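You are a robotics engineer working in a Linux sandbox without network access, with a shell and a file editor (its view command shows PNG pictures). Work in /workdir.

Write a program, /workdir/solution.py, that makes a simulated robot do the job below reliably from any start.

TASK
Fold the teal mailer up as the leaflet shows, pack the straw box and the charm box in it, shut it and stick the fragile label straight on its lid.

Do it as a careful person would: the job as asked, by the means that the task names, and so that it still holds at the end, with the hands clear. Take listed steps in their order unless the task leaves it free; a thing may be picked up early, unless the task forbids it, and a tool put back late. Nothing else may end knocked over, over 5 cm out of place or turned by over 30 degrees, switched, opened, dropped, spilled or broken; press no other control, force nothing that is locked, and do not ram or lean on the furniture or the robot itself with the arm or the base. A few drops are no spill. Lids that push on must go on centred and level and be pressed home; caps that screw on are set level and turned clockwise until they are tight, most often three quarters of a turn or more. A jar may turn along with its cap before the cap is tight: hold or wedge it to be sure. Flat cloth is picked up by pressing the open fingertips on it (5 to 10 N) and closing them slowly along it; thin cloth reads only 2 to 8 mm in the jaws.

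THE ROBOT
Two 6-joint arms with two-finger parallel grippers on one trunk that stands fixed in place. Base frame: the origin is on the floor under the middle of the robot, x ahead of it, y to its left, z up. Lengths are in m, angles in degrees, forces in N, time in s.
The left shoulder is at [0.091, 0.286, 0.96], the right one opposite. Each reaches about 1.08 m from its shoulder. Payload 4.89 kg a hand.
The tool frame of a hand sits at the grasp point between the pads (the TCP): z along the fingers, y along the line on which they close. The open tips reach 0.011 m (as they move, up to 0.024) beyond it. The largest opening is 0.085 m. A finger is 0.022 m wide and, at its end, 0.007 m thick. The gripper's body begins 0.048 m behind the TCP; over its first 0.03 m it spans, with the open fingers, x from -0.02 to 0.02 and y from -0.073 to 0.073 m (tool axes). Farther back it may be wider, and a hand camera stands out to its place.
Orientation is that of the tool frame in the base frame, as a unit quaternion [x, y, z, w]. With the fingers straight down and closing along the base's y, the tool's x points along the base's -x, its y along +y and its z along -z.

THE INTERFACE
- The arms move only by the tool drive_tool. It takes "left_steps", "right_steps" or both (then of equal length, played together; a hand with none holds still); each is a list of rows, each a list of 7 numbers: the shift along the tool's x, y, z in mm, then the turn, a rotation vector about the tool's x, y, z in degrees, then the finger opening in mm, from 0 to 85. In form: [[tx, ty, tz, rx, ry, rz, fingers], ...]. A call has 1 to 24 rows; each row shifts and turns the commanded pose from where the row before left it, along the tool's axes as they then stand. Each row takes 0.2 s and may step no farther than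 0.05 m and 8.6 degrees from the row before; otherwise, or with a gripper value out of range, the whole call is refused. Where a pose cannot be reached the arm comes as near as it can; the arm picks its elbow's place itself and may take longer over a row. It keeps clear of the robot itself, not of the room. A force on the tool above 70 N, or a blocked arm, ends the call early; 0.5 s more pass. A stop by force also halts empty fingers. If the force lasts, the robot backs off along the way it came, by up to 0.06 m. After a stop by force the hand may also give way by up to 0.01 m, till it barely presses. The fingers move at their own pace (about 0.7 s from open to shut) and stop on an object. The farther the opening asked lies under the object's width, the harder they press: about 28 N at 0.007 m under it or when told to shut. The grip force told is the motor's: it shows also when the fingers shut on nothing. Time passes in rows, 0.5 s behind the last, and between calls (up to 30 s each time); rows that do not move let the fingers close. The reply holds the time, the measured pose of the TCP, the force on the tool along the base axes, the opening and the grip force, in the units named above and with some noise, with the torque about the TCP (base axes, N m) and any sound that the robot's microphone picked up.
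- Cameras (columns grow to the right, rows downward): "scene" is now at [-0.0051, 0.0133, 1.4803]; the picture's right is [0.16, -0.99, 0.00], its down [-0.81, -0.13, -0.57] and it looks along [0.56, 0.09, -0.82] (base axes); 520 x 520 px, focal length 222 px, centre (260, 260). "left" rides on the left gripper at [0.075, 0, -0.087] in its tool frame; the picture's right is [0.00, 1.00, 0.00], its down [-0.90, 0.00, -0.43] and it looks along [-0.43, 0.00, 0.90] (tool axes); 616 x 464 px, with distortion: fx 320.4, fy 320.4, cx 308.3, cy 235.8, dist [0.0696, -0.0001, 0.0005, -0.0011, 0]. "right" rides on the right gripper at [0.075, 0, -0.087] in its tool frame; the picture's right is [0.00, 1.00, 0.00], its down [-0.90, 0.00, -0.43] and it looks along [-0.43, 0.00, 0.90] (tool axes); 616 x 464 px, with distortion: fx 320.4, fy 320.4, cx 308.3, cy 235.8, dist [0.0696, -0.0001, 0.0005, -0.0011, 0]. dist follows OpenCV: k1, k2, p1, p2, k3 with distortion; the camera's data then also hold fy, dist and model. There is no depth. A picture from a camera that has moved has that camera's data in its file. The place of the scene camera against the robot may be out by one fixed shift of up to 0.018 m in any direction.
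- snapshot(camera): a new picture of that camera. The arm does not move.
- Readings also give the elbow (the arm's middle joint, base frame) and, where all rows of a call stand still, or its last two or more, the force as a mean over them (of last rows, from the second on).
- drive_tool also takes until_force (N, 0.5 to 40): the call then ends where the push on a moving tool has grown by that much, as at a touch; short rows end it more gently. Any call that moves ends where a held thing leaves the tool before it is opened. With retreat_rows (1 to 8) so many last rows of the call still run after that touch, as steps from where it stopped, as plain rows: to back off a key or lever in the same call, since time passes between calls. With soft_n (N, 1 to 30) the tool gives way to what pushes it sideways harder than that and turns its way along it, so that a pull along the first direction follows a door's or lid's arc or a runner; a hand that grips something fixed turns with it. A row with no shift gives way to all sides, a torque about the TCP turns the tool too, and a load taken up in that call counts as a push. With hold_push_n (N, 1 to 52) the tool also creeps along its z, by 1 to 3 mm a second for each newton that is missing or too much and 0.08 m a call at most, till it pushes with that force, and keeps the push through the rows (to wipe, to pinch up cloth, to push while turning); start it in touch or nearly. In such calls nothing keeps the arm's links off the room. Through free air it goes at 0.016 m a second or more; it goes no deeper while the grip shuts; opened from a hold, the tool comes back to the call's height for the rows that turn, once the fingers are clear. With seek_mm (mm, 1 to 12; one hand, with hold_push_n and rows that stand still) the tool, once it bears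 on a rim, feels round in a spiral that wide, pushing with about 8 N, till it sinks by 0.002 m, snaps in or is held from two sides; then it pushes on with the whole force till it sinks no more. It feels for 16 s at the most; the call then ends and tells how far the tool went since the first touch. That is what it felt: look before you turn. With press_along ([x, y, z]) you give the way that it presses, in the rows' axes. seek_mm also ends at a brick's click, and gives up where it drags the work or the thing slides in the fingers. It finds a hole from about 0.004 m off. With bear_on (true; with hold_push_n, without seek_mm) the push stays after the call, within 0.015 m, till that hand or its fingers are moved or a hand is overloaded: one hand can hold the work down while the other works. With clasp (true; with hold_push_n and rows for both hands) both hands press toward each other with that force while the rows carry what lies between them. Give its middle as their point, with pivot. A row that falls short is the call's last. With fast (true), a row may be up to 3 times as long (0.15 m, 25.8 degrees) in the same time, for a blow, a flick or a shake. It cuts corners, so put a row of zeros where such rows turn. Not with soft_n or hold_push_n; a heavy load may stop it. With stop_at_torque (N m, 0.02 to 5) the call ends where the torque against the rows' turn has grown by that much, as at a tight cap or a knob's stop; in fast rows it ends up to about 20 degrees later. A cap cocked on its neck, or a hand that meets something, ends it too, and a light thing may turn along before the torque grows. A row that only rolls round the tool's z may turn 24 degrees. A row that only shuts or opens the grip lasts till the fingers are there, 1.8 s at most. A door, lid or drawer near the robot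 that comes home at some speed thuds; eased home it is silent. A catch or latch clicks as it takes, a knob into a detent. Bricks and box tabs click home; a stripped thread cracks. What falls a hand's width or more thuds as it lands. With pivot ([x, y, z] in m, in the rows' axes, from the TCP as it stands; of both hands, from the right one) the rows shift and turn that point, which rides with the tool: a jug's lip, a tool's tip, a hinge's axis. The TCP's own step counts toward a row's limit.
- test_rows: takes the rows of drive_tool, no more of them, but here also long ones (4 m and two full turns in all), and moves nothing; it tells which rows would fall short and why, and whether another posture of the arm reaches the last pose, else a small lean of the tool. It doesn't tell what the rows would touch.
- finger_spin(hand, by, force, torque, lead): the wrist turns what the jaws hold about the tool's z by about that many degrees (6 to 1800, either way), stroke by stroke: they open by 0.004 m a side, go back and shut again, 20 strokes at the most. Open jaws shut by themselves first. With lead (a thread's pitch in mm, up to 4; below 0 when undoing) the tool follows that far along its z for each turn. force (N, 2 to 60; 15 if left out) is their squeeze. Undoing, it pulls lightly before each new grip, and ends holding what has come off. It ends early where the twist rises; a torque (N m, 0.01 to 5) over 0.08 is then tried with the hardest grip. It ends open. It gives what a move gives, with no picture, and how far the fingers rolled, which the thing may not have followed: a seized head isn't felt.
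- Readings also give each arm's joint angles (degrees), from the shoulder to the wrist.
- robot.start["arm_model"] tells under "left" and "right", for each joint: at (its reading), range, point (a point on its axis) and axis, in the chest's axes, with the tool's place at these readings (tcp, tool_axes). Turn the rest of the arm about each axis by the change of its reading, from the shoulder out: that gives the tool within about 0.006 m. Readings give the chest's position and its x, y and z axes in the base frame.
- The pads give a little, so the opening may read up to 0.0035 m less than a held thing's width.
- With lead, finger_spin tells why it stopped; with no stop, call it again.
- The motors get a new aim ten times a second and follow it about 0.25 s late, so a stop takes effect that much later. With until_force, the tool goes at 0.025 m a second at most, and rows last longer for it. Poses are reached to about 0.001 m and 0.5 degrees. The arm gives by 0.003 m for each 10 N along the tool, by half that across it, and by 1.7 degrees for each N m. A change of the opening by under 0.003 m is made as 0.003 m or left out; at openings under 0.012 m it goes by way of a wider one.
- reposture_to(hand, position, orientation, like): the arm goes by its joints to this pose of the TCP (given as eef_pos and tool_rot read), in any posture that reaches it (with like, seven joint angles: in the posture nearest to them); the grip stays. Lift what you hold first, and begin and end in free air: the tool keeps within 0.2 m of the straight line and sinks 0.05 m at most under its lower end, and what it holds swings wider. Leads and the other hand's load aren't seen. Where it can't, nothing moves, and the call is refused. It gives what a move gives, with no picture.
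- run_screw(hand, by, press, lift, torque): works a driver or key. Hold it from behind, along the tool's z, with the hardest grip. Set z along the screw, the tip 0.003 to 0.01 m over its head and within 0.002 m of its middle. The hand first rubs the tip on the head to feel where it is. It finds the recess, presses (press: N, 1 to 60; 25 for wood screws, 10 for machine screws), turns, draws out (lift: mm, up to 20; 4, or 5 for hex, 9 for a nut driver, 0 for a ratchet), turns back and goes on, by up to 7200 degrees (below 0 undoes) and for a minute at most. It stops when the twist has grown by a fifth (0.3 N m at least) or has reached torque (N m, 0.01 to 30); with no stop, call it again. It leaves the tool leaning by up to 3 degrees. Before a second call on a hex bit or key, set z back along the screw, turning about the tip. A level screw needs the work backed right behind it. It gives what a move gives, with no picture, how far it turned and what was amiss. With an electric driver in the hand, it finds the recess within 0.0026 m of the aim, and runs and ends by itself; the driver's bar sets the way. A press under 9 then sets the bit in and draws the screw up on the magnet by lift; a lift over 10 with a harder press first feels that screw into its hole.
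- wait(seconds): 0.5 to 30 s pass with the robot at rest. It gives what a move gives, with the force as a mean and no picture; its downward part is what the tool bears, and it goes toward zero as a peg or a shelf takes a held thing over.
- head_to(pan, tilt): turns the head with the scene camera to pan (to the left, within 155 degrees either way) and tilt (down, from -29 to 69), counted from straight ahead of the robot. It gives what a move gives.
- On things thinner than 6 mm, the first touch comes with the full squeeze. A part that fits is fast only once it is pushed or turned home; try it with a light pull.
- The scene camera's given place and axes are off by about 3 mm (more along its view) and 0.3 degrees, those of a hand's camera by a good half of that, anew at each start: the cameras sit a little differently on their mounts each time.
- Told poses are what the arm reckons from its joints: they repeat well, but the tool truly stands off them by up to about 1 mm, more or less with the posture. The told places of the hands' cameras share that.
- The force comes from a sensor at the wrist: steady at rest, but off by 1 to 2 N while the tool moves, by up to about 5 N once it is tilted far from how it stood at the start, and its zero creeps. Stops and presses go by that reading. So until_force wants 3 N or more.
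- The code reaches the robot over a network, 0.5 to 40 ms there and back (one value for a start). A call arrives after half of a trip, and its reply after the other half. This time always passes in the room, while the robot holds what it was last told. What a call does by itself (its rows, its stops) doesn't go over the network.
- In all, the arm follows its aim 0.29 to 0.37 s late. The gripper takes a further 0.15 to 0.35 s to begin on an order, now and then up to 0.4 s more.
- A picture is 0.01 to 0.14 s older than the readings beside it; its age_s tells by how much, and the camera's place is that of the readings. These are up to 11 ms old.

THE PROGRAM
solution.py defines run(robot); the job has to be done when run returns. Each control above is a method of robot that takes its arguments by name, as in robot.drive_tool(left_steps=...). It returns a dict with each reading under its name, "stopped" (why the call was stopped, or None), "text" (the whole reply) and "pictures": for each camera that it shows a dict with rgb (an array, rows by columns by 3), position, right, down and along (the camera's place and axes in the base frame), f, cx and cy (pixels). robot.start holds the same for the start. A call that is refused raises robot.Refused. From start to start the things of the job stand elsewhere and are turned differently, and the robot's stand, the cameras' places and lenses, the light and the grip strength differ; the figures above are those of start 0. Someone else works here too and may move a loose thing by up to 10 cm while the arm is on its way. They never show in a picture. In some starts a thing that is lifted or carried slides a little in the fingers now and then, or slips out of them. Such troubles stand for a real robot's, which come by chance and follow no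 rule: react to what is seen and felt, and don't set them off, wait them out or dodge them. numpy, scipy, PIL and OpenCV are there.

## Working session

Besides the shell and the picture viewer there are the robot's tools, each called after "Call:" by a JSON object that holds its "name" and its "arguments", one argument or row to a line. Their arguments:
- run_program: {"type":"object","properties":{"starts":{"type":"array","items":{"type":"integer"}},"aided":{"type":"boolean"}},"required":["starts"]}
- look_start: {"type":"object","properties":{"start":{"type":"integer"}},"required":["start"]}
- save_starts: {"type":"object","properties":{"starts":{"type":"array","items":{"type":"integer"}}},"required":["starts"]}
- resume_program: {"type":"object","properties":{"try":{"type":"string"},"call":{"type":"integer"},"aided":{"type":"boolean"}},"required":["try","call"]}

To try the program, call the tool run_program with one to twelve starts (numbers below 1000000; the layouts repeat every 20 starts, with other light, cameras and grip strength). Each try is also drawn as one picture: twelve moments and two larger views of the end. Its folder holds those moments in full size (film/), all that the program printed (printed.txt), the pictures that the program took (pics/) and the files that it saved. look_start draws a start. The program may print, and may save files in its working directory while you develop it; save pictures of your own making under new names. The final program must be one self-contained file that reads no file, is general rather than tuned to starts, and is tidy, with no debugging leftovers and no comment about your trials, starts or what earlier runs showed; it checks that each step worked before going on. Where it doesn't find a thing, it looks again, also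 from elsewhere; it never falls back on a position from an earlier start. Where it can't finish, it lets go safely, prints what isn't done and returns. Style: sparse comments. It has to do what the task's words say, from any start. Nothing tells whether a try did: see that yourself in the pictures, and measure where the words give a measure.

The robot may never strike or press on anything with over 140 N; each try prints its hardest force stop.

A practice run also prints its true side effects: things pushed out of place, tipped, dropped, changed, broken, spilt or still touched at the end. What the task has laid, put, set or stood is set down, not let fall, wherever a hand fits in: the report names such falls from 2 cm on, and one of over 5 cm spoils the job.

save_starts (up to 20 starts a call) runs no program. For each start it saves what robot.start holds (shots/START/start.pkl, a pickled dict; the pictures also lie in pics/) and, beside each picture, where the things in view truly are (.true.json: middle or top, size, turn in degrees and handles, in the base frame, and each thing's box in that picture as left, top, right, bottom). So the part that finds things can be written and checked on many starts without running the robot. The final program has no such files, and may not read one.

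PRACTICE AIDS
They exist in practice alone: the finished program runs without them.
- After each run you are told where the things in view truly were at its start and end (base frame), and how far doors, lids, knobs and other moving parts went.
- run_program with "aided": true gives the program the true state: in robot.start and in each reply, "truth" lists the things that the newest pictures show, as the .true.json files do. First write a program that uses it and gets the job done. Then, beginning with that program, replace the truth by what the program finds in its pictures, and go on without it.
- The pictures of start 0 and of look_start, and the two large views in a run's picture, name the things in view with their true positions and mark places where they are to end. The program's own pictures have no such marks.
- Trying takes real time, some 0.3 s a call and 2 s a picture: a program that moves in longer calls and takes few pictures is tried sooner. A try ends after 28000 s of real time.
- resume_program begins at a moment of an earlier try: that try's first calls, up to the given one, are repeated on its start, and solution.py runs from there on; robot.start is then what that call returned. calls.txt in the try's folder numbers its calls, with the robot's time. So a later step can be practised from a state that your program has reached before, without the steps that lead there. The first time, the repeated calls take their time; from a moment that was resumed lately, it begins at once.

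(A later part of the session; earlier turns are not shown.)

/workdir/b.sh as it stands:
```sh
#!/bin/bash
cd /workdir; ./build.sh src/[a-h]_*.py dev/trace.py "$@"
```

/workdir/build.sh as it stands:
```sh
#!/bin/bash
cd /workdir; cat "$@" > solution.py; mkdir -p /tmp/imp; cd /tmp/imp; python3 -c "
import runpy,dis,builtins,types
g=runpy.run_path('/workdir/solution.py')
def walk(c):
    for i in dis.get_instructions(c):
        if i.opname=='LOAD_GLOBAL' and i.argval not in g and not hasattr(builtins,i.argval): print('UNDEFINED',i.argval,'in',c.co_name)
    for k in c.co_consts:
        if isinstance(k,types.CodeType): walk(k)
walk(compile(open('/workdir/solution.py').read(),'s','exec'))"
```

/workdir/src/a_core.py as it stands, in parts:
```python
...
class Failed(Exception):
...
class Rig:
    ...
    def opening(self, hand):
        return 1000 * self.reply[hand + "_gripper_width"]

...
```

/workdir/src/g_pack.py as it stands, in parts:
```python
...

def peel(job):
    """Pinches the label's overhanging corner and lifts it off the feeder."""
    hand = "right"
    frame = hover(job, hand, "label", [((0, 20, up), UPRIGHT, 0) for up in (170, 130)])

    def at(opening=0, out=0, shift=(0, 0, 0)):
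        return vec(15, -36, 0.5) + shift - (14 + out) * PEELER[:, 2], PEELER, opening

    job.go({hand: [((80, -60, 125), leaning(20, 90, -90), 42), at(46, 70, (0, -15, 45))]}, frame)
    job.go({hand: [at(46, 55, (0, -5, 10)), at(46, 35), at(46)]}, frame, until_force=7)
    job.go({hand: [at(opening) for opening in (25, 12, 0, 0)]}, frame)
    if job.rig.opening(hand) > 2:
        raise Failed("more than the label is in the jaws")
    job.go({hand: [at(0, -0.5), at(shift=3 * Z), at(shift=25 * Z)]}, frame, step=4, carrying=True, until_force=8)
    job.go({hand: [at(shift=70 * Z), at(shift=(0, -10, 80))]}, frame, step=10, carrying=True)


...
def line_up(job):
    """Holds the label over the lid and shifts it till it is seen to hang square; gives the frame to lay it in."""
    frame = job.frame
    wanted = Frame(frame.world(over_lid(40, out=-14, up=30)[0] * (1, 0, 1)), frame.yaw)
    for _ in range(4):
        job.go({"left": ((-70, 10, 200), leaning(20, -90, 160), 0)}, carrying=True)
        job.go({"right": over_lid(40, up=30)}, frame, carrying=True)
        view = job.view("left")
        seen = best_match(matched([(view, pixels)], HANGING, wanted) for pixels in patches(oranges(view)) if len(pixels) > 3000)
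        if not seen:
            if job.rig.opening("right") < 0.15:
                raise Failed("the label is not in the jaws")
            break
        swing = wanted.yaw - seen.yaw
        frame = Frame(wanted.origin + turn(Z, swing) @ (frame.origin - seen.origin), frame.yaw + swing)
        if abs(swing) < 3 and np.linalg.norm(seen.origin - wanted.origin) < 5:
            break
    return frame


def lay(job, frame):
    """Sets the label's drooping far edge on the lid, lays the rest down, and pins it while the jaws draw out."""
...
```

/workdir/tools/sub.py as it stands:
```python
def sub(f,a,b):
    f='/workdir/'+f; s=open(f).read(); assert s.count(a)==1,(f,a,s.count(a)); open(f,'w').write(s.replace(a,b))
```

Call:
{"name": "resume_program", "arguments": {
  "try": "083_start64",
  "call": 250,
  "aided": true
}}

```text
start 64: the program ran to its end; ended at 499 s after 22 calls; force stops 0; side effects: none; picture: runs/085_start64/film.png
truly, at the start (base frame, m): teal mailer middle [0.634, 0.023, 0.741], turned -63.0 degrees; straw box middle [0.635, 0.314, 0.749], turned -94.0 degrees; teal mailer inside top [0.637, 0.025, 0.743], turned -63.0 degrees; charm box middle [0.715, 0.318, 0.75], turned -95.0 degrees; fragile label middle [0.678, -0.409, 0.815], turned -104.0 degrees; teal mailer right front ear middle [0.609, -0.142, 0.741], turned to -0.0 degrees (shut 90.0, open 0.0); teal mailer front wall middle [0.546, -0.022, 0.741], turned to 0.0 degrees (shut 90.0, open 0.0); teal mailer right outer wall middle [0.699, -0.102, 0.741], turned to 0.0 degrees (shut 90.0, open 0.0); teal mailer right wall top middle [0.715, -0.134, 0.741], turned to 0.0 degrees (shut 90.0, open 0.0); teal mailer right inner wall middle [0.731, -0.165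, 0.741], turned to 0.0 degrees (shut 90.0, open 0.0); teal mailer left front ear middle [0.485, 0.098, 0.741], turned to -0.0 degrees (shut 90.0, open 0.0); teal mailer right back ear middle [0.783, -0.052, 0.741], turned to 0.0 degrees (shut 90.0, open 0.0); teal mailer left back ear middle [0.658, 0.188, 0.741], turned to 0.0 degrees (shut 90.0, open 0.0); label feeder middle [0.715, -0.418, 0.777], turned -104.0 degrees; teal mailer left inner wall middle [0.536, 0.211, 0.741], turned to 0.0 degrees (shut 90.0, open 0.0); teal mailer left lid wing middle [0.753, 0.222, 0.741], turned to 0.0 degrees (shut 90.0, open 0.0)
truly, at the end (base frame, m): teal mailer middle [0.577, -0.043, 0.741], turned -87.0 degrees; straw box middle [0.614, -0.041, 0.752], turned -87.0 degrees; teal mailer inside top [0.581, -0.043, 0.743], turned -87.0 degrees; charm box middle [0.559, -0.044, 0.753], turned -88.0 degrees; fragile label middle [0.678, -0.409, 0.815], turned -104.0 degrees; teal mailer tuck flap middle [0.646, -0.04, 0.965], turned to 0.6 degrees (shut 90.0, open 0.0); teal mailer lid middle [0.645, -0.04, 0.871], turned to 0.1 degrees (shut 90.0, open 0.0); teal mailer right lid wing middle [0.651, -0.161, 0.873], turned to 0.7 degrees (shut 90.0, open 0.0); teal mailer right wall top middle [0.582, -0.149, 0.806], turned to 93.6 degrees (shut 90.0, open 0.0); teal mailer left lid wing middle [0.639, 0.081, 0.873], turned to 0.6 degrees (shut 90.0, open 0.0); teal mailer front wall middle [0.511, -0.047, 0.774], turned to 90.4 degrees (shut 90.0, open 0.0); teal mailer left wall top middle [0.572, 0.062, 0.806], turned to 93.0 degrees (shut 90.0, open 0.0); teal mailer right inner wall middle [0.582, -0.145, 0.774], turned to 85.8 degrees (shut 90.0, open 0.0); teal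 mailer right front ear middle [0.546, -0.15, 0.773], turned to 89.6 degrees (shut 90.0, open 0.0); teal mailer back wall middle [0.644, -0.04, 0.774], turned to 89.3 degrees (shut 90.0, open 0.0); teal mailer right outer wall middle [0.582, -0.152, 0.774], turned to 89.6 degrees (shut 90.0, open 0.0)
truly, parts that move: teal mailer right front ear turns from 90 (shut) to 0 (open) degrees: -0 at the start, -7.6 to 165 on the way, 89.6 at the end; teal mailer front wall turns from 90 (shut) to 0 (open) degrees: 0 at the start, 0 to 138.6 on the way, 90.4 at the end; teal mailer right outer wall turns from 90 (shut) to 0 (open) degrees: 0 at the start, -0.1 to 90.5 on the way, 89.6 at the end; teal mailer right wall top turns from 90 (shut) to 0 (open) degrees: 0 at the start, -0.3 to 98.6 on the way, 93.6 at the end; teal mailer right inner wall turns from 90 (shut) to 0 (open) degrees: 0 at the start, 0 to 110.6 on the way, 85.8 at the end; teal mailer left front ear turns from 90 (shut) to 0 (open) degrees: -0 at the start, -7.6 to 160.8 on the way, 89.6 at the end; teal mailer right back ear turns from 90 (shut) to 0 (open) degrees: 0 at the start, -62.4 to 165.1 on the way, 89.6 at the end; teal mailer left back ear turns from 90 (shut) to 0 (open) degrees: 0 at the start, -62.4 to 165.8 on the way, 89.6 at the end
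None
```

```bash
cd /workdir && echo held; cat runs/083_*/log.txt | grep -E "line_up|peel:.*w0\.[0-9]/" | grep -oE "r\[[^|]*w[-0-9.]+" | grep -oE "w[-0-9.]+$" | sort | uniq -c; echo empty; cat runs/083_*/log.txt | grep -E "rub_down|park" | grep -oE "w-?0\.[0-9]" | sort | uniq -c; ./b.sh
```

```text
held
     15 w0.3
     30 w0.4
      5 w0.5
      2 w45.5
      2 w45.9
      4 w46.0
      2 w46.1
      4 w46.3
      6 w46.4
empty
    398 w0.0
```

```bash
cd /workdir && python3 - <<'E'
exec(open('tools/sub.py').read())
sub('src/g_pack.py','''def peel(job):''','''def holds_label(job):
    return 0.15 < job.rig.opening("right") < 2


def peel(job):''')
sub('src/g_pack.py','''            if job.rig.opening("right") < 0.15:
''','''            if not holds_label(job):
''')
sub('src/g_pack.py','''    if job.rig.opening(hand) > 2:
        raise Failed("more than the label is in the jaws")''','''    if job.rig.opening(hand) > 2:
        raise Failed("the jaws hold more than the label")''')
sub('src/g_pack.py','''    peel(job)
    lay(''','''    if not holds_label(job):
        peel(job)
    lay(''')
E
./b.sh; cat > tools/end.py <<'E'
import sys,glob,re
for d in sorted(glob.glob('/workdir/runs/%s_*'%sys.argv[1]),key=lambda d:int(d.split('start')[1])):
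    L=open(d+'/log.txt').read().split('\n')
    r=[l for l in L if 'roll_side' in l]
    print(d.split('start')[1], 'leg2', ' '.join(re.findall(r' (?:B|lt|li)=\d+',r[6])) if len(r)>6 else '', 'set_back',sum('set_back' in l for l in L),'pry',sum('pry' in l and 'wait' not in l for l in L))
E
```

```text
(no output)
```

Call:
{"name": "run_program", "arguments": {
  "starts": [61,70,72,73,74,75,76,77,78,79],
  "aided": true
}}

```text
start 61: the program ran to its end; ended at 729 s after 358 calls; force stops 0; side effects: none; picture: runs/086_start61/film.png
truly, at the start (base frame, m): teal mailer middle [0.563, 0.028, 0.741], turned -76.0 degrees; straw box middle [0.581, 0.426, 0.749], turned -95.0 degrees; teal mailer inside top [0.566, 0.029, 0.743], turned -76.0 degrees; charm box middle [0.663, 0.394, 0.75], turned -95.0 degrees; fragile label middle [0.637, -0.301, 0.815], turned -88.0 degrees; teal mailer right outer wall middle [0.597, -0.108, 0.741], turned to 0.0 degrees (shut 90.0, open 0.0); teal mailer right wall top middle [0.606, -0.143, 0.741], turned to 0.0 degrees (shut 90.0, open 0.0); teal mailer right inner wall middle [0.615, -0.177, 0.741], turned to 0.0 degrees (shut 90.0, open 0.0); teal mailer right front ear middle [0.501, -0.126, 0.741], turned to -0.0 degrees (shut 90.0, open 0.0); teal mailer right back ear middle [0.69, -0.078, 0.741], turned to 0.0 degrees (shut 90.0, open 0.0); teal mailer front wall middle [0.467, 0.004, 0.741], turned to 0.0 degrees (shut 90.0, open 0.0); teal mailer back wall middle [0.659, 0.053, 0.741], turned to -0.0 degrees (shut 90.0, open 0.0); label feeder middle [0.674, -0.3, 0.777], turned -88.0 degrees; teal mailer right lid wing middle [0.784, -0.041, 0.741], turned to 0.0 degrees (shut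 90.0, open 0.0); teal mailer left inner wall middle [0.51, 0.234, 0.741], turned to 0.0 degrees (shut 90.0, open 0.0); teal mailer lid middle [0.753, 0.077, 0.741], turned to 0.0 degrees (shut 90.0, open 0.0)
truly, at the end (base frame, m): fragile label middle [0.511, 0.042, 0.806], turned -94.0 degrees; teal mailer right wall top middle [0.505, -0.044, 0.806], turned to 93.0 degrees (shut 90.0, open 0.0); teal mailer left wall top middle [0.519, 0.166, 0.806], turned to 91.5 degrees (shut 90.0, open 0.0); teal mailer right outer wall middle [0.504, -0.047, 0.774], turned to 89.6 degrees (shut 90.0, open 0.0); teal mailer left outer wall middle [0.52, 0.169, 0.774], turned to 89.6 degrees (shut 90.0, open 0.0); teal mailer right lid wing middle [0.506, -0.032, 0.78], turned to 99.1 degrees (shut 90.0, open 0.0); teal mailer right inner wall middle [0.505, -0.04, 0.774], turned to 86.4 degrees (shut 90.0, open 0.0); teal mailer left lid wing middle [0.519, 0.154, 0.78], turned to 99.2 degrees (shut 90.0, open 0.0); teal mailer left inner wall middle [0.519, 0.162, 0.774], turned to 87.9 degrees (shut 90.0, open 0.0); teal mailer lid middle [0.513, 0.061, 0.804], turned to 91.5 degrees (shut 90.0, open 0.0); teal mailer front wall middle [0.446, 0.066, 0.774], turned to 89.9 degrees (shut 90.0, open 0.0); teal mailer tuck flap middle [0.449, 0.066, 0.773], turned to 88.1 degrees (shut 90.0, open 0.0); teal mailer back wall middle [0.578, 0.057, 0.774], turned to 90.5 degrees (shut 90.0, open 0.0); label feeder middle [0.674, -0.3, 0.777], turned -88.0 degrees
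truly, parts that move: teal mailer right outer wall turns from 90 (shut) to 0 (open) degrees: 0 at the start, -0.1 to 90.6 on the way, 89.6 at the end; teal mailer right wall top turns from 90 (shut) to 0 (open) degrees: 0 at the start, -0.3 to 99.1 on the way, 93 at the end; teal mailer right inner wall turns from 90 (shut) to 0 (open) degrees: 0 at the start, 0 to 110.6 on the way, 86.4 at the end; teal mailer right front ear turns from 90 (shut) to 0 (open) degrees: -0 at the start, -7.8 to 165.6 on the way, 89.6 at the end; teal mailer right back ear turns from 90 (shut) to 0 (open) degrees: 0 at the start, -60.1 to 166.3 on the way, 89.6 at the end; teal mailer front wall turns from 90 (shut) to 0 (open) degrees: 0 at the start, 0 to 138.7 on the way, 89.9 at the end; teal mailer back wall turns from 90 (shut) to 0 (open) degrees: -0 at the start, -0 to 156.8 on the way, 90.5 at the end; teal mailer right lid wing turns from 90 (shut) to 0 (open) degrees: 0 at the start, 0 to 168.4 on the way, 99.1 at the end

start 70: the program ran to its end; ended at 687 s after 351 calls; force stops 0; side effects: none; picture: runs/086_start70/film.png
truly, at the start (base frame, m): teal mailer middle [0.615, 0.034, 0.741], turned -86.0 degrees; straw box middle [0.575, 0.396, 0.749], turned -69.0 degrees; teal mailer inside top [0.619, 0.034, 0.743], turned -86.0 degrees; charm box middle [0.681, 0.387, 0.75], turned -96.0 degrees; fragile label middle [0.612, -0.296, 0.815], turned -103.0 degrees; label feeder middle [0.649, -0.305, 0.777], turned -103.0 degrees; teal mailer right inner wall middle [0.631, -0.178, 0.741], turned to 0.0 degrees (shut 90.0, open 0.0); teal mailer right wall top middle [0.629, -0.142, 0.741], turned to 0.0 degrees (shut 90.0, open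 0.0); teal mailer right outer wall middle [0.626, -0.107, 0.741], turned to 0.0 degrees (shut 90.0, open 0.0); teal mailer right front ear middle [0.528, -0.108, 0.741], turned to -0.0 degrees (shut 90.0, open 0.0); teal mailer right back ear middle [0.723, -0.093, 0.741], turned to 0.0 degrees (shut 90.0, open 0.0); teal mailer left inner wall middle [0.599, 0.246, 0.741], turned to 0.0 degrees (shut 90.0, open 0.0); teal mailer left wall top middle [0.602, 0.21, 0.741], turned to 0.0 degrees (shut 90.0, open 0.0); teal mailer left outer wall middle [0.604, 0.175, 0.741], turned to 0.0 degrees (shut 90.0, open 0.0); teal mailer left back ear middle [0.702, 0.176, 0.741], turned to 0.0 degrees (shut 90.0, open 0.0); teal t-shirt middle [0.803, 0.589, 0.772], its own corners (two of the hem, then the upper outer ends) [[0.724, 0.585, 0.741], [0.796, 0.593, 0.741], [0.852, 0.491, 0.741], [0.748, 0.666, 0.741]], the middle of its top edge [0.887, 0.566, 0.745], 20% lying open
truly, at the end (base frame, m): fragile label middle [0.521, 0.041, 0.806], turned -89.0 degrees; teal mailer right wall top middle [0.522, -0.045, 0.806], turned to 93.0 degrees (shut 90.0, open 0.0); teal mailer left wall top middle [0.517, 0.165, 0.806], turned to 90.4 degrees (shut 90.0, open 0.0); teal mailer right outer wall middle [0.522, -0.048, 0.774], turned to 89.6 degrees (shut 90.0, open 0.0); teal mailer left outer wall middle [0.517, 0.169, 0.774], turned to 89.6 degrees (shut 90.0, open 0.0); teal mailer right lid wing middle [0.522, -0.033, 0.78], turned to 98.1 degrees (shut 90.0, open 0.0); teal mailer right inner wall middle [0.522, -0.041, 0.774], turned to 86.4 degrees (shut 90.0, open 0.0); teal mailer left lid wing middle [0.517, 0.153, 0.78], turned to 99.3 degrees (shut 90.0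, open 0.0); teal mailer left inner wall middle [0.517, 0.161, 0.774], turned to 88.9 degrees (shut 90.0, open 0.0); teal mailer lid middle [0.52, 0.06, 0.804], turned to 91.5 degrees (shut 90.0, open 0.0); teal mailer front wall middle [0.453, 0.058, 0.774], turned to 89.8 degrees (shut 90.0, open 0.0); teal mailer tuck flap middle [0.456, 0.058, 0.773], turned to 88.1 degrees (shut 90.0, open 0.0); label feeder middle [0.649, -0.305, 0.777], turned -103.0 degrees; teal mailer back wall middle [0.585, 0.062, 0.774], turned to 90.6 degrees (shut 90.0, open 0.0)
truly, parts that move: teal mailer right inner wall turns from 90 (shut) to 0 (open) degrees: 0 at the start, 0 to 111.1 on the way, 86.4 at the end; teal mailer right wall top turns from 90 (shut) to 0 (open) degrees: 0 at the start, -0.2 to 98.3 on the way, 93 at the end; teal mailer right outer wall turns from 90 (shut) to 0 (open) degrees: 0 at the start, 0 to 90.5 on the way, 89.6 at the end; teal mailer right front ear turns from 90 (shut) to 0 (open) degrees: -0 at the start, -9.8 to 164 on the way, 89.6 at the end; teal mailer right back ear turns from 90 (shut) to 0 (open) degrees: 0 at the start, -60.8 to 165.9 on the way, 89.6 at the end; teal mailer left inner wall turns from 90 (shut) to 0 (open) degrees: 0 at the start, 0 to 113.6 on the way, 88.9 at the end; teal mailer left wall top turns from 90 (shut) to 0 (open) degrees: 0 at the start, 0 to 93.3 on the way, 90.4 at the end; teal mailer left outer wall turns from 90 (shut) to 0 (open) degrees: 0 at the start, -0.1 to 90.7 on the way, 89.6 at the end

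start 72: the program ran to its end; ended at 666 s after 334 calls; force stops 0; side effects: none; picture: runs/086_start72/film.png
truly, at the start (base frame, m): teal mailer middle [0.573, -0.019, 0.741], turned -99.0 degrees; straw box middle [0.635, 0.299, 0.749], turned -102.0 degrees; teal mailer inside top [0.577, -0.019, 0.743], turned -99.0 degrees; charm box middle [0.74, 0.297, 0.75], turned -88.0 degrees; fragile label middle [0.673, -0.436, 0.815], turned -77.0 degrees; teal mailer left inner wall middle [0.607, 0.191, 0.741], turned to 0.0 degrees (shut 90.0, open 0.0); teal mailer left wall top middle [0.602, 0.156, 0.741], turned to 0.0 degrees (shut 90.0, open 0.0); teal mailer right wall top middle [0.545, -0.193, 0.741], turned to 0.0 degrees (shut 90.0, open 0.0); teal mailer right outer wall middle [0.551, -0.158, 0.741], turned to 0.0 degrees (shut 90.0, open 0.0); teal mailer right inner wall middle [0.539, -0.228, 0.741], turned to 0.0 degrees (shut 90.0, open 0.0); teal mailer right front ear middle [0.455, -0.136, 0.741], turned to 0.0 degrees (shut 90.0, open 0.0); teal mailer left front ear middle [0.499, 0.13, 0.741], turned to -0.0 degrees (shut 90.0, open 0.0); teal mailer left outer wall middle [0.596, 0.12, 0.741], turned to 0.0 degrees (shut 90.0, open 0.0); teal mailer right back ear middle [0.648, -0.168, 0.741], turned to 0.0 degrees (shut 90.0, open 0.0); teal mailer left back ear middle [0.691, 0.099, 0.741], turned to 0.0 degrees (shut 90.0, open 0.0); teal mailer front wall middle [0.476, -0.003, 0.741], turned to 0.0 degrees (shut 90.0, open 0.0)
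truly, at the end (base frame, m): fragile label middle [0.574, -0.086, 0.806], turned -91.0 degrees; teal mailer right wall top middle [0.572, -0.174, 0.806], turned to 92.8 degrees (shut 90.0, open 0.0); teal mailer left wall top middle [0.575, 0.036, 0.806], turned to 92.4 degrees (shut 90.0, open 0.0); teal mailer right outer wall middle [0.572, -0.178, 0.774], turned to 89.6 degrees (shut 90.0, open 0.0); teal mailer left outer wall middle [0.575, 0.039, 0.774], turned to 89.6 degrees (shut 90.0, open 0.0); teal mailer right lid wing middle [0.573, -0.162, 0.78], turned to 99.7 degrees (shut 90.0, open 0.0); teal mailer right inner wall middle [0.572, -0.17, 0.774], turned to 86.6 degrees (shut 90.0, open 0.0); teal mailer left lid wing middle [0.575, 0.024, 0.78], turned to 98.7 degrees (shut 90.0, open 0.0); teal mailer left inner wall middle [0.575, 0.032, 0.774], turned to 87.0 degrees (shut 90.0, open 0.0); teal mailer lid middle [0.574, -0.069, 0.804], turned to 91.5 degrees (shut 90.0, open 0.0); teal mailer front wall middle [0.507, -0.068, 0.774], turned to 89.5 degrees (shut 90.0, open 0.0); teal mailer tuck flap middle [0.51, -0.068, 0.773], turned to 88.1 degrees (shut 90.0, open 0.0); label feeder middle [0.71, -0.427, 0.777], turned -77.0 degrees; teal mailer back wall middle [0.64, -0.07, 0.774], turned to 90.6 degrees (shut 90.0, open 0.0)
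truly, parts that move: teal mailer left inner wall turns from 90 (shut) to 0 (open) degrees: 0 at the start, 0 to 108.7 on the way, 87 at the end; teal mailer left wall top turns from 90 (shut) to 0 (open) degrees: 0 at the start, 0 to 97.9 on the way, 92.4 at the end; teal mailer right wall top turns from 90 (shut) to 0 (open) degrees: 0 at the start, -0.2 to 98.8 on the way, 92.8 at the end; teal mailer right outer wall turns from 90 (shut) to 0 (open) degrees: 0 at the start, -0.1 to 90.6 on the way, 89.6 at the end; teal mailer right inner wall turns from 90 (shut) to 0 (open) degrees: 0 at the start, 0 to 109.4 on the way, 86.6 at the end; teal mailer right front ear turns from 90 (shut) to 0 (open) degrees: 0 at the start, -11.4 to 163.9 on the way, 89.6 at the end; teal mailer left front ear turns from 90 (shut) to 0 (open) degrees: -0 at the start, -11.4 to 164.5 on the way, 89.6 at the end; teal mailer left outer wall turns from 90 (shut) to 0 (open) degrees: 0 at the start, -0.2 to 90.6 on the way, 89.6 at the end

start 73: the program ran to its end; ended at 678 s after 335 calls; force stops 0; side effects: none; picture: runs/086_start73/film.png
truly, at the start (base frame, m): teal mailer middle [0.644, -0.022, 0.741], turned -159.0 degrees; straw box middle [0.623, 0.331, 0.749], turned -102.0 degrees; teal mailer inside top [0.646, -0.026, 0.743], turned -159.0 degrees; charm box middle [0.733, 0.28, 0.75], turned -75.0 degrees; fragile label middle [0.693, -0.417, 0.815], turned -81.0 degrees; teal mailer right lid wing middle [0.6, -0.25, 0.741], turned to 0.0 degrees (shut 90.0, open 0.0); teal mailer right back ear middle [0.552, -0.161, 0.741], turned to 0.0 degrees (shut 90.0, open 0.0); teal mailer lid middle [0.713, -0.206, 0.741], turned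 to 0.0 degrees (shut 90.0, open 0.0); teal mailer back wall middle [0.679, -0.115, 0.741], turned to -0.0 degrees (shut 90.0, open 0.0); teal t-shirt middle [0.853, 0.489, 0.772], its own corners (two of the hem, then the upper outer ends) [[0.774, 0.485, 0.741], [0.846, 0.493, 0.741], [0.902, 0.391, 0.741], [0.798, 0.566, 0.741]], the middle of its top edge [0.937, 0.466, 0.745], 20% lying open; teal mailer left front ear middle [0.736, 0.117, 0.741], turned to -0.0 degrees (shut 90.0, open 0.0); teal mailer tuck flap middle [0.746, -0.294, 0.741], turned to -0.0 degrees (shut 90.0, open 0.0); teal mailer right outer wall middle [0.512, -0.072, 0.741], turned to -0.0 degrees (shut 90.0, open 0.0); teal mailer right wall top middle [0.479, -0.085, 0.741], turned to -0.0 degrees (shut 90.0, open 0.0); label feeder middle [0.73, -0.411, 0.777], turned -81.0 degrees; teal mailer right inner wall middle [0.446, -0.097, 0.741], turned to -0.0 degrees (shut 90.0, open 0.0)
truly, at the end (base frame, m): fragile label middle [0.567, -0.063, 0.806], turned -93.0 degrees; teal mailer right wall top middle [0.566, -0.15, 0.806], turned to 92.9 degrees (shut 90.0, open 0.0); teal mailer left wall top middle [0.571, 0.061, 0.806], turned to 92.6 degrees (shut 90.0, open 0.0); teal mailer right outer wall middle [0.566, -0.153, 0.774], turned to 89.6 degrees (shut 90.0, open 0.0); teal mailer left outer wall middle [0.571, 0.064, 0.774], turned to 89.6 degrees (shut 90.0, open 0.0); teal mailer right lid wing middle [0.567, -0.137, 0.78], turned to 99.8 degrees (shut 90.0, open 0.0); teal mailer right inner wall middle [0.566, -0.146, 0.774], turned to 86.4 degrees (shut 90.0, open 0.0); teal mailer left lid wing middle [0.571, 0.049, 0.78], turned to 98.2 degrees (shut 90.0, open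 0.0); teal mailer left inner wall middle [0.571, 0.057, 0.774], turned to 86.8 degrees (shut 90.0, open 0.0); teal mailer lid middle [0.57, -0.045, 0.804], turned to 91.5 degrees (shut 90.0, open 0.0); teal mailer front wall middle [0.502, -0.043, 0.774], turned to 89.4 degrees (shut 90.0, open 0.0); teal mailer tuck flap middle [0.505, -0.043, 0.773], turned to 88.1 degrees (shut 90.0, open 0.0); teal mailer back wall middle [0.635, -0.046, 0.774], turned to 90.6 degrees (shut 90.0, open 0.0); label feeder middle [0.73, -0.411, 0.777], turned -81.0 degrees
truly, parts that move: teal mailer right lid wing turns from 90 (shut) to 0 (open) degrees: 0 at the start, 0 to 169.4 on the way, 99.8 at the end; teal mailer right back ear turns from 90 (shut) to 0 (open) degrees: 0 at the start, -57 to 167 on the way, 89.6 at the end; teal mailer lid turns from 90 (shut) to 0 (open) degrees: 0 at the start, -2 to 91.5 on the way, 91.5 at the end; teal mailer back wall turns from 90 (shut) to 0 (open) degrees: -0 at the start, -0 to 156 on the way, 90.6 at the end; teal mailer left front ear turns from 90 (shut) to 0 (open) degrees: -0 at the start, -11 to 162.9 on the way, 89.6 at the end; teal mailer tuck flap turns from 90 (shut) to 0 (open) degrees: -0 at the start, -0 to 114.7 on the way, 88.1 at the end; teal mailer right outer wall turns from 90 (shut) to 0 (open) degrees: -0 at the start, -0.1 to 90.6 on the way, 89.6 at the end; teal mailer right wall top turns from 90 (shut) to 0 (open) degrees: -0 at the start, -0.3 to 99 on the way, 92.9 at the end

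start 74: the program ran to its end; ended at 589 s after 319 calls; force stops 0; side effects: charm box was let fall 3 cm into its place; picture: runs/086_start74/film.png
truly, at the start (base frame, m): teal mailer middle [0.705, -0.139, 0.741], turned -112.0 degrees; straw box middle [0.66, 0.268, 0.749], turned -96.0 degrees; teal mailer inside top [0.709, -0.14, 0.743], turned -112.0 degrees; charm box middle [0.789, 0.21, 0.75], turned -66.0 degrees; fragile label middle [0.694, -0.461, 0.815], turned -101.0 degrees; teal mailer right front ear middle [0.564, -0.227, 0.741], turned to -0.0 degrees (shut 90.0, open 0.0); teal mailer right wall top middle [0.639, -0.302, 0.741], turned to 0.0 degrees (shut 90.0, open 0.0); teal mailer right outer wall middle [0.652, -0.269, 0.741], turned to 0.0 degrees (shut 90.0, open 0.0); teal mailer left front ear middle [0.666, 0.023, 0.741], turned to -0.0 degrees (shut 90.0, open 0.0); teal mailer right inner wall middle [0.625, -0.335, 0.741], turned to 0.0 degrees (shut 90.0, open 0.0); teal mailer front wall middle [0.614, -0.101, 0.741], turned to 0.0 degrees (shut 90.0, open 0.0); teal mailer left inner wall middle [0.785, 0.058, 0.741], turned to 0.0 degrees (shut 90.0, open 0.0); teal mailer left wall top middle [0.772, 0.025, 0.741], turned to 0.0 degrees (shut 90.0, open 0.0); teal mailer left outer wall middle [0.759, -0.008, 0.741], turned to 0.0 degrees (shut 90.0, open 0.0); teal mailer right back ear middle [0.745, -0.3, 0.741], turned to 0.0 degrees (shut 90.0, open 0.0); label feeder middle [0.732, -0.468, 0.777], turned -101.0 degrees
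truly, at the end (base frame, m): teal mailer middle [0.574, -0.204, 0.741], turned -65.0 degrees; straw box middle [0.609, -0.18, 0.752], turned -65.0 degrees; teal mailer inside top [0.578, -0.202, 0.743], turned -65.0 degrees; charm box middle [0.586, -0.138, 0.771], turned -65.0 degrees; fragile label middle [0.694, -0.461, 0.815], turned -101.0 degrees; teal mailer right lid wing middle [0.689, -0.284, 0.873], turned to 0.1 degrees (shut 90.0, open 0.0); teal mailer left lid wing middle [0.584, -0.065, 0.873], turned to 1.2 degrees (shut 90.0, open 0.0); teal mailer right wall top middle [0.62, -0.299, 0.806], turned to 93.0 degrees (shut 90.0, open 0.0); teal mailer left wall top middle [0.529, -0.109, 0.806], turned to 91.4 degrees (shut 90.0, open 0.0); teal mailer right outer wall middle [0.621, -0.302, 0.774], turned to 89.6 degrees (shut 90.0, open 0.0); teal mailer left outer wall middle [0.528, -0.106, 0.774], turned to 89.6 degrees (shut 90.0, open 0.0); teal mailer right inner wall middle [0.618, -0.295, 0.774], turned to 86.4 degrees (shut 90.0, open 0.0); teal mailer left inner wall middle [0.531, -0.112, 0.774], turned to 88.0 degrees (shut 90.0, open 0.0); label feeder middle [0.732, -0.468, 0.777], turned -101.0 degrees; teal mailer tuck flap middle [0.639, -0.173, 0.965], turned to -0.2 degrees (shut 90.0, open 0.0); teal mailer lid middle [0.636, -0.174, 0.871], turned to -1.5 degrees (shut 90.0, open 0.0)
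truly, parts that move: teal mailer right front ear turns from 90 (shut) to 0 (open) degrees: -0 at the start, -9.7 to 163.8 on the way, 89.6 at the end; teal mailer right wall top turns from 90 (shut) to 0 (open) degrees: 0 at the start, -0.3 to 98.8 on the way, 93 at the end; teal mailer right outer wall turns from 90 (shut) to 0 (open) degrees: 0 at the start, -0.1 to 90.5 on the way, 89.6 at the end; teal mailer left front ear turns from 90 (shut) to 0 (open) degrees: -0 at the start, -9.7 to 163.8 on the way, 89.6 at the end; teal mailer right inner wall turns from 90 (shut) to 0 (open) degrees: 0 at the start, 0 to 110.7 on the way, 86.4 at the end; teal mailer front wall turns from 90 (shut) to 0 (open) degrees: 0 at the start, 0 to 139.6 on the way, 90.4 at the end; teal mailer left inner wall turns from 90 (shut) to 0 (open) degrees: 0 at the start, 0 to 110.2 on the way, 88 at the end; teal mailer left wall top turns from 90 (shut) to 0 (open) degrees: 0 at the start, 0 to 98 on the way, 91.4 at the end
Stopped: the charm box was not found. Not done: packing, wings and tuck flap, shutting, label.

start 75: the program ran to its end; ended at 713 s after 354 calls; force stops 0; side effects: none; picture: runs/086_start75/film.png
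truly, at the start (base frame, m): teal mailer middle [0.664, -0.01, 0.741], turned -97.0 degrees; straw box middle [0.663, 0.371, 0.749], turned -106.0 degrees; teal mailer inside top [0.668, -0.01, 0.743], turned -97.0 degrees; charm box middle [0.761, 0.339, 0.75], turned -115.0 degrees; fragile label middle [0.707, -0.349, 0.815], turned -88.0 degrees; teal mailer right wall top middle [0.643, -0.185, 0.741], turned to 0.0 degrees (shut 90.0, open 0.0); teal mailer right inner wall middle [0.639, -0.22, 0.741], turned to 0.0 degrees (shut 90.0, open 0.0); teal mailer right back ear middle [0.745, -0.155, 0.741], turned to 0.0 degrees (shut 90.0, open 0.0); teal mailer right outer wall middle [0.647, -0.15, 0.741], turned to 0.0 degrees (shut 90.0, open 0.0); label feeder middle [0.745, -0.348, 0.777], turned -88.0 degrees; teal mailer right lid wing middle [0.846, -0.154, 0.741], turned to 0.0 degrees (shut 90.0, open 0.0); teal mailer right front ear middle [0.551, -0.132, 0.741], turned to -0.0 degrees (shut 90.0, open 0.0); teal mailer back wall middle [0.763, -0.021, 0.741], turned to -0.0 degrees (shut 90.0, open 0.0); teal mailer lid middle [0.859, -0.033, 0.741], turned to 0.0 degrees (shut 90.0, open 0.0); teal mailer front wall middle [0.566, 0.002, 0.741], turned to 0.0 degrees (shut 90.0, open 0.0); teal mailer left front ear middle [0.583, 0.136, 0.741], turned to -0.0 degrees (shut 90.0, open 0.0)
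truly, at the end (base frame, m): fragile label middle [0.623, 0.004, 0.806], turned -94.0 degrees; teal mailer right wall top middle [0.619, -0.083, 0.806], turned to 92.0 degrees (shut 90.0, open 0.0); teal mailer left wall top middle [0.631, 0.127, 0.806], turned to 92.3 degrees (shut 90.0, open 0.0); teal mailer right outer wall middle [0.619, -0.086, 0.774], turned to 89.6 degrees (shut 90.0, open 0.0); teal mailer left outer wall middle [0.631, 0.13, 0.774], turned to 89.6 degrees (shut 90.0, open 0.0); teal mailer right lid wing middle [0.62, -0.071, 0.78], turned to 99.3 degrees (shut 90.0, open 0.0); teal mailer right inner wall middle [0.619, -0.079, 0.774], turned to 87.4 degrees (shut 90.0, open 0.0); teal mailer left lid wing middle [0.631, 0.115, 0.78], turned to 98.7 degrees (shut 90.0, open 0.0); teal mailer left inner wall middle [0.631, 0.123, 0.774], turned to 87.0 degrees (shut 90.0, open 0.0); teal mailer lid middle [0.626, 0.022, 0.804], turned to 91.5 degrees (shut 90.0, open 0.0); teal mailer front wall middle [0.558, 0.026, 0.774], turned to 89.7 degrees (shut 90.0, open 0.0); teal mailer tuck flap middle [0.561, 0.026, 0.773], turned to 88.1 degrees (shut 90.0, open 0.0); teal mailer back wall middle [0.691, 0.018, 0.774], turned to 90.6 degrees (shut 90.0, open 0.0); label feeder middle [0.745, -0.348, 0.777], turned -88.0 degrees
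truly, parts that move: teal mailer right wall top turns from 90 (shut) to 0 (open) degrees: 0 at the start, -0.2 to 99.1 on the way, 92 at the end; teal mailer right inner wall turns from 90 (shut) to 0 (open) degrees: 0 at the start, 0 to 110.7 on the way, 87.4 at the end; teal mailer right back ear turns from 90 (shut) to 0 (open) degrees: 0 at the start, -58 to 165.5 on the way, 89.6 at the end; teal mailer right outer wall turns from 90 (shut) to 0 (open) degrees: 0 at the start, -0.1 to 90.5 on the way, 89.6 at the end; teal mailer right lid wing turns from 90 (shut) to 0 (open) degrees: 0 at the start, 0 to 168.5 on the way, 99.3 at the end; teal mailer right front ear turns from 90 (shut) to 0 (open) degrees: -0 at the start, -10.7 to 162.9 on the way, 89.6 at the end; teal mailer back wall turns from 90 (shut) to 0 (open) degrees: -0 at the start, -0 to 156.3 on the way, 90.6 at the end; teal mailer lid turns from 90 (shut) to 0 (open) degrees: 0 at the start, -1.7 to 91.5 on the way, 91.5 at the end

start 76: the program ran to its end; ended at 685 s after 353 calls; force stops 0; side effects: none; picture: runs/086_start76/film.png
truly, at the start (base frame, m): teal mailer middle [0.697, -0.058, 0.741], turned -110.0 degrees; straw box middle [0.688, 0.284, 0.749], turned -93.0 degrees; teal mailer inside top [0.7, -0.059, 0.743], turned -110.0 degrees; charm box middle [0.76, 0.261, 0.75], turned -96.0 degrees; fragile label middle [0.714, -0.431, 0.815], turned -93.0 degrees; label feeder middle [0.752, -0.433, 0.777], turned -93.0 degrees; teal mailer right inner wall middle [0.624, -0.257, 0.741], turned to 0.0 degrees (shut 90.0, open 0.0); teal mailer right back ear middle [0.743, -0.218, 0.741], turned to 0.0 degrees (shut 90.0, open 0.0); teal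 mailer right wall top middle [0.636, -0.224, 0.741], turned to 0.0 degrees (shut 90.0, open 0.0); teal mailer right lid wing middle [0.841, -0.239, 0.741], turned to 0.0 degrees (shut 90.0, open 0.0); teal mailer right outer wall middle [0.649, -0.19, 0.741], turned to 0.0 degrees (shut 90.0, open 0.0); striped cloth middle [0.877, -0.615, 0.761], its own corners [[0.983, -0.601, 0.753], [0.95, -0.693, 0.741], [0.872, -0.666, 0.788], [0.814, -0.519, 0.741]], 25% lying open; teal mailer right front ear middle [0.559, -0.151, 0.741], turned to -0.0 degrees (shut 90.0, open 0.0); teal mailer left front ear middle [0.651, 0.102, 0.741], turned to -0.0 degrees (shut 90.0, open 0.0); teal mailer left inner wall middle [0.769, 0.142, 0.741], turned to 0.0 degrees (shut 90.0, open 0.0); teal mailer back wall middle [0.79, -0.092, 0.741], turned to -0.0 degrees (shut 90.0, open 0.0)
truly, at the end (base frame, m): fragile label middle [0.625, -0.091, 0.806], turned -93.0 degrees; teal mailer right wall top middle [0.622, -0.176, 0.806], turned to 93.2 degrees (shut 90.0, open 0.0); teal mailer left wall top middle [0.629, 0.034, 0.806], turned to 92.5 degrees (shut 90.0, open 0.0); teal mailer right outer wall middle [0.621, -0.18, 0.774], turned to 89.6 degrees (shut 90.0, open 0.0); teal mailer left outer wall middle [0.629, 0.037, 0.774], turned to 89.6 degrees (shut 90.0, open 0.0); teal mailer right lid wing middle [0.622, -0.165, 0.78], turned to 98.4 degrees (shut 90.0, open 0.0); teal mailer right inner wall middle [0.622, -0.173, 0.774], turned to 86.1 degrees (shut 90.0, open 0.0); teal mailer left lid wing middle [0.629, 0.022, 0.78], turned to 98.9 degrees (shut 90.0, open 0.0); teal mailer left inner wall middle [0.629, 0.03, 0.774], turned to 86.9 degrees (shut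 90.0, open 0.0); teal mailer lid middle [0.626, -0.071, 0.804], turned to 91.5 degrees (shut 90.0, open 0.0); teal mailer front wall middle [0.559, -0.069, 0.774], turned to 89.5 degrees (shut 90.0, open 0.0); teal mailer tuck flap middle [0.562, -0.069, 0.773], turned to 88.1 degrees (shut 90.0, open 0.0); teal mailer back wall middle [0.692, -0.074, 0.774], turned to 90.6 degrees (shut 90.0, open 0.0); label feeder middle [0.752, -0.433, 0.777], turned -93.0 degrees
truly, parts that move: teal mailer right inner wall turns from 90 (shut) to 0 (open) degrees: 0 at the start, 0 to 110.5 on the way, 86.1 at the end; teal mailer right back ear turns from 90 (shut) to 0 (open) degrees: 0 at the start, -55 to 165.3 on the way, 89.6 at the end; teal mailer right wall top turns from 90 (shut) to 0 (open) degrees: 0 at the start, -0.3 to 98.6 on the way, 93.2 at the end; teal mailer right lid wing turns from 90 (shut) to 0 (open) degrees: 0 at the start, 0 to 167.3 on the way, 98.4 at the end; teal mailer right outer wall turns from 90 (shut) to 0 (open) degrees: 0 at the start, -0.1 to 90.5 on the way, 89.6 at the end; teal mailer right front ear turns from 90 (shut) to 0 (open) degrees: -0 at the start, -9.9 to 165.9 on the way, 89.6 at the end; teal mailer left front ear turns from 90 (shut) to 0 (open) degrees: -0 at the start, -9.9 to 162.5 on the way, 89.6 at the end; teal mailer left inner wall turns from 90 (shut) to 0 (open) degrees: 0 at the start, 0 to 111.1 on the way, 86.9 at the end

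start 77: the program ran to its end; ended at 783 s after 398 calls; force stops 0; side effects: none; picture: runs/086_start77/film.png
truly, at the start (base frame, m): teal mailer middle [0.769, -0.003, 0.741], turned -23.0 degrees; straw box middle [0.727, 0.433, 0.749], turned -87.0 degrees; teal mailer inside top [0.771, 0.0, 0.743], turned -23.0 degrees; charm box middle [0.849, 0.391, 0.75], turned -115.0 degrees; fragile label middle [0.756, -0.328, 0.815], turned -83.0 degrees; teal mailer left front ear middle [0.607, -0.04, 0.741], turned to -0.0 degrees (shut 90.0, open 0.0); teal mailer front wall middle [0.73, -0.094, 0.741], turned to 0.0 degrees (shut 90.0, open 0.0); teal mailer left outer wall middle [0.64, 0.052, 0.741], turned to -0.0 degrees (shut 90.0, open 0.0); teal mailer left wall top middle [0.607, 0.067, 0.741], turned to 0.0 degrees (shut 90.0, open 0.0); teal mailer left inner wall middle [0.574, 0.08, 0.741], turned to -0.0 degrees (shut 90.0, open 0.0); label feeder middle [0.793, -0.324, 0.777], turned -83.0 degrees; teal mailer left lid wing middle [0.736, 0.226, 0.741], turned to 0.0 degrees (shut 90.0, open 0.0); teal mailer left back ear middle [0.684, 0.14, 0.741], turned to 0.0 degrees (shut 90.0, open 0.0); teal mailer right front ear middle [0.855, -0.146, 0.741], turned to -0.0 degrees (shut 90.0, open 0.0)
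truly, at the end (base frame, m): fragile label middle [0.674, 0.036, 0.806], turned -89.0 degrees; teal mailer left wall top middle [0.671, 0.159, 0.807], turned to 90.2 degrees (shut 90.0, open 0.0); teal mailer right wall top middle [0.677, -0.052, 0.806], turned to 91.9 degrees (shut 90.0, open 0.0); teal mailer left outer wall middle [0.671, 0.162, 0.774], turned to 89.6 degrees (shut 90.0, open 0.0); teal mailer right outer wall middle [0.677, -0.055, 0.774], turned to 89.6 degrees (shut 90.0, open 0.0); teal mailer left lid wing middle [0.672, 0.146, 0.78], turned to 99.4 degrees (shut 90.0, open 0.0); teal mailer left inner wall middle [0.671, 0.155, 0.774], turned to 89.1 degrees (shut 90.0, open 0.0); teal mailer right lid wing middle [0.677, -0.04, 0.78], turned to 99.4 degrees (shut 90.0, open 0.0); teal mailer right inner wall middle [0.677, -0.048, 0.774], turned to 87.4 degrees (shut 90.0, open 0.0); teal mailer lid middle [0.675, 0.053, 0.804], turned to 91.5 degrees (shut 90.0, open 0.0); teal mailer front wall middle [0.607, 0.052, 0.774], turned to 89.4 degrees (shut 90.0, open 0.0); teal mailer tuck flap middle [0.61, 0.052, 0.773], turned to 88.1 degrees (shut 90.0, open 0.0); label feeder middle [0.793, -0.324, 0.777], turned -83.0 degrees; teal mailer back wall middle [0.74, 0.055, 0.774], turned to 90.6 degrees (shut 90.0, open 0.0)
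truly, parts that move: teal mailer left front ear turns from 90 (shut) to 0 (open) degrees: -0 at the start, -10.4 to 166.4 on the way, 89.6 at the end; teal mailer front wall turns from 90 (shut) to 0 (open) degrees: 0 at the start, 0 to 139.9 on the way, 89.4 at the end; teal mailer left outer wall turns from 90 (shut) to 0 (open) degrees: -0 at the start, -0.2 to 90.6 on the way, 89.6 at the end; teal mailer left wall top turns from 90 (shut) to 0 (open) degrees: 0 at the start, 0 to 98.6 on the way, 90.2 at the end; teal mailer left inner wall turns from 90 (shut) to 0 (open) degrees: -0 at the start, -0 to 111.3 on the way, 89.1 at the end; teal mailer left lid wing turns from 90 (shut) to 0 (open) degrees: 0 at the start, -0.2 to 169 on the way, 99.4 at the end; teal mailer left back ear turns from 90 (shut) to 0 (open) degrees: 0 at the start, -59.9 to 166.4 on the way, 89.6 at the end; teal mailer right front ear turns from 90 (shut) to 0 (open) degrees: -0 at the start, -10.4 to 163.7 on the way, 89.6 at the end

start 78: the program ran to its end; ended at 697 s after 359 calls; force stops 0; side effects: none; picture: runs/086_start78/film.png
truly, at the start (base frame, m): teal mailer middle [0.67, -0.127, 0.741], turned -109.0 degrees; straw box middle [0.665, 0.253, 0.749], turned -73.0 degrees; teal mailer inside top [0.673, -0.128, 0.743], turned -109.0 degrees; charm box middle [0.771, 0.263, 0.75], turned -84.0 degrees; fragile label middle [0.726, -0.495, 0.815], turned -64.0 degrees; label feeder middle [0.76, -0.478, 0.777], turned -64.0 degrees; teal mailer right inner wall middle [0.6, -0.327, 0.741], turned to 0.0 degrees (shut 90.0, open 0.0); teal mailer right wall top middle [0.612, -0.294, 0.741], turned to 0.0 degrees (shut 90.0,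 open 0.0); teal mailer right back ear middle [0.718, -0.286, 0.741], turned to 0.0 degrees (shut 90.0, open 0.0); teal mailer right outer wall middle [0.624, -0.26, 0.741], turned to 0.0 degrees (shut 90.0, open 0.0); teal mailer right lid wing middle [0.817, -0.306, 0.741], turned to 0.0 degrees (shut 90.0, open 0.0); teal mailer left front ear middle [0.621, 0.033, 0.741], turned to -0.0 degrees (shut 90.0, open 0.0); teal mailer right front ear middle [0.533, -0.223, 0.741], turned to -0.0 degrees (shut 90.0, open 0.0); teal mailer left inner wall middle [0.739, 0.074, 0.741], turned to 0.0 degrees (shut 90.0, open 0.0); teal mailer left wall top middle [0.727, 0.04, 0.741], turned to 0.0 degrees (shut 90.0, open 0.0); teal mailer back wall middle [0.763, -0.159, 0.741], turned to -0.0 degrees (shut 90.0, open 0.0)
truly, at the end (base frame, m): fragile label middle [0.624, -0.116, 0.806], turned -92.0 degrees; teal mailer right wall top middle [0.622, -0.203, 0.806], turned to 92.8 degrees (shut 90.0, open 0.0); teal mailer left wall top middle [0.625, 0.008, 0.806], turned to 92.5 degrees (shut 90.0, open 0.0); teal mailer right outer wall middle [0.622, -0.206, 0.774], turned to 89.6 degrees (shut 90.0, open 0.0); teal mailer left outer wall middle [0.625, 0.011, 0.774], turned to 89.6 degrees (shut 90.0, open 0.0); teal mailer right lid wing middle [0.623, -0.191, 0.78], turned to 99.2 degrees (shut 90.0, open 0.0); teal mailer right inner wall middle [0.622, -0.199, 0.774], turned to 86.6 degrees (shut 90.0, open 0.0); teal mailer left lid wing middle [0.625, -0.004, 0.78], turned to 99.2 degrees (shut 90.0, open 0.0); teal mailer left inner wall middle [0.625, 0.004, 0.774], turned to 86.8 degrees (shut 90.0, open 0.0); teal mailer lid middle [0.624, -0.098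, 0.804], turned to 91.5 degrees (shut 90.0, open 0.0); teal mailer front wall middle [0.557, -0.097, 0.774], turned to 89.6 degrees (shut 90.0, open 0.0); teal mailer tuck flap middle [0.56, -0.097, 0.773], turned to 88.1 degrees (shut 90.0, open 0.0); teal mailer back wall middle [0.69, -0.098, 0.774], turned to 90.6 degrees (shut 90.0, open 0.0); label feeder middle [0.76, -0.478, 0.777], turned -64.0 degrees
truly, parts that move: teal mailer right inner wall turns from 90 (shut) to 0 (open) degrees: 0 at the start, 0 to 111.7 on the way, 86.6 at the end; teal mailer right wall top turns from 90 (shut) to 0 (open) degrees: 0 at the start, -0.3 to 98.8 on the way, 92.8 at the end; teal mailer right back ear turns from 90 (shut) to 0 (open) degrees: 0 at the start, -50.2 to 166.7 on the way, 89.6 at the end; teal mailer right outer wall turns from 90 (shut) to 0 (open) degrees: 0 at the start, -0.1 to 90.6 on the way, 89.6 at the end; teal mailer right lid wing turns from 90 (shut) to 0 (open) degrees: 0 at the start, 0 to 168.4 on the way, 99.2 at the end; teal mailer left front ear turns from 90 (shut) to 0 (open) degrees: -0 at the start, -9.3 to 161.8 on the way, 89.6 at the end; teal mailer right front ear turns from 90 (shut) to 0 (open) degrees: -0 at the start, -9.3 to 165.9 on the way, 89.6 at the end; teal mailer left inner wall turns from 90 (shut) to 0 (open) degrees: 0 at the start, -0.1 to 99.5 on the way, 86.8 at the end

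start 79: the program ran to its end; ended at 655 s after 326 calls; force stops 0; side effects: none; picture: runs/086_start79/film.png
truly, at the start (base frame, m): teal mailer middle [0.719, -0.036, 0.741], turned -127.0 degrees; straw box middle [0.637, 0.347, 0.749], turned -74.0 degrees; teal mailer inside top [0.723, -0.039, 0.743], turned -127.0 degrees; charm box middle [0.744, 0.37, 0.75], turned -95.0 degrees; fragile label middle [0.692, -0.36, 0.815], turned -106.0 degrees; label feeder middle [0.728, -0.37, 0.777], turned -106.0 degrees; teal mailer right inner wall middle [0.591, -0.205, 0.741], turned to 0.0 degrees (shut 90.0, open 0.0); teal mailer right back ear middle [0.715, -0.203, 0.741], turned to 0.0 degrees (shut 90.0, open 0.0); teal mailer right wall top middle [0.612, -0.177, 0.741], turned to 0.0 degrees (shut 90.0, open 0.0); teal mailer right outer wall middle [0.634, -0.149, 0.741], turned to 0.0 degrees (shut 90.0, open 0.0); teal mailer left front ear middle [0.724, 0.13, 0.741], turned to -0.0 degrees (shut 90.0, open 0.0); teal mailer right lid wing middle [0.803, -0.253, 0.741], turned to 0.0 degrees (shut 90.0, open 0.0); teal mailer front wall middle [0.641, 0.023, 0.741], turned to 0.0 degrees (shut 90.0, open 0.0); teal mailer right front ear middle [0.56, -0.084, 0.741], turned to -0.0 degrees (shut 90.0, open 0.0); teal mailer back wall middle [0.798, -0.097, 0.741], turned to -0.0 degrees (shut 90.0, open 0.0); teal mailer left outer wall middle [0.805, 0.076, 0.741], turned to 0.0 degrees (shut 90.0, open 0.0)
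truly, at the end (base frame, m): fragile label middle [0.571, -0.015, 0.806], turned -92.0 degrees; teal mailer right wall top middle [0.567, -0.101, 0.806], turned to 93.4 degrees (shut 90.0, open 0.0); teal mailer left wall top middle [0.577, 0.109, 0.806], turned to 92.3 degrees (shut 90.0, open 0.0); teal mailer right outer wall middle [0.567, -0.105, 0.774], turned to 89.6 degrees (shut 90.0, open 0.0); teal mailer right lid wing middle [0.568, -0.089, 0.78], turned to 99.4 degrees (shut 90.0, open 0.0); teal mailer right inner wall middle [0.567, -0.097, 0.774], turned to 86.0 degrees (shut 90.0, open 0.0); teal mailer left outer wall middle [0.577, 0.112, 0.774], turned to 89.6 degrees (shut 90.0, open 0.0); teal mailer left lid wing middle [0.577, 0.097, 0.78], turned to 98.3 degrees (shut 90.0, open 0.0); teal mailer left inner wall middle [0.577, 0.105, 0.774], turned to 87.0 degrees (shut 90.0, open 0.0); teal mailer lid middle [0.573, 0.004, 0.804], turned to 91.5 degrees (shut 90.0, open 0.0); teal mailer front wall middle [0.506, 0.007, 0.774], turned to 89.6 degrees (shut 90.0, open 0.0); teal mailer tuck flap middle [0.509, 0.007, 0.773], turned to 88.1 degrees (shut 90.0, open 0.0); teal mailer back wall middle [0.638, 0.001, 0.774], turned to 90.6 degrees (shut 90.0, open 0.0); label feeder middle [0.728, -0.37, 0.777], turned -106.0 degrees
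truly, parts that move: teal mailer right inner wall turns from 90 (shut) to 0 (open) degrees: 0 at the start, 0 to 109.9 on the way, 86 at the end; teal mailer right back ear turns from 90 (shut) to 0 (open) degrees: 0 at the start, -54.8 to 167.1 on the way, 89.6 at the end; teal mailer right wall top turns from 90 (shut) to 0 (open) degrees: 0 at the start, -0.3 to 98.2 on the way, 93.4 at the end; teal mailer right outer wall turns from 90 (shut) to 0 (open) degrees: 0 at the start, -0.1 to 90.6 on the way, 89.6 at the end; teal mailer left front ear turns from 90 (shut) to 0 (open) degrees: -0 at the start, -9.7 to 163.9 on the way, 89.6 at the end; teal mailer right lid wing turns from 90 (shut) to 0 (open) degrees: 0 at the start, 0 to 168.9 on the way, 99.4 at the end; teal mailer front wall turns from 90 (shut) to 0 (open) degrees: 0 at the start, 0 to 139.6 on the way, 89.6 at the end; teal mailer right front ear turns from 90 (shut) to 0 (open) degrees: -0 at the start, -9.7 to 165.2 on the way, 89.6 at the end
```

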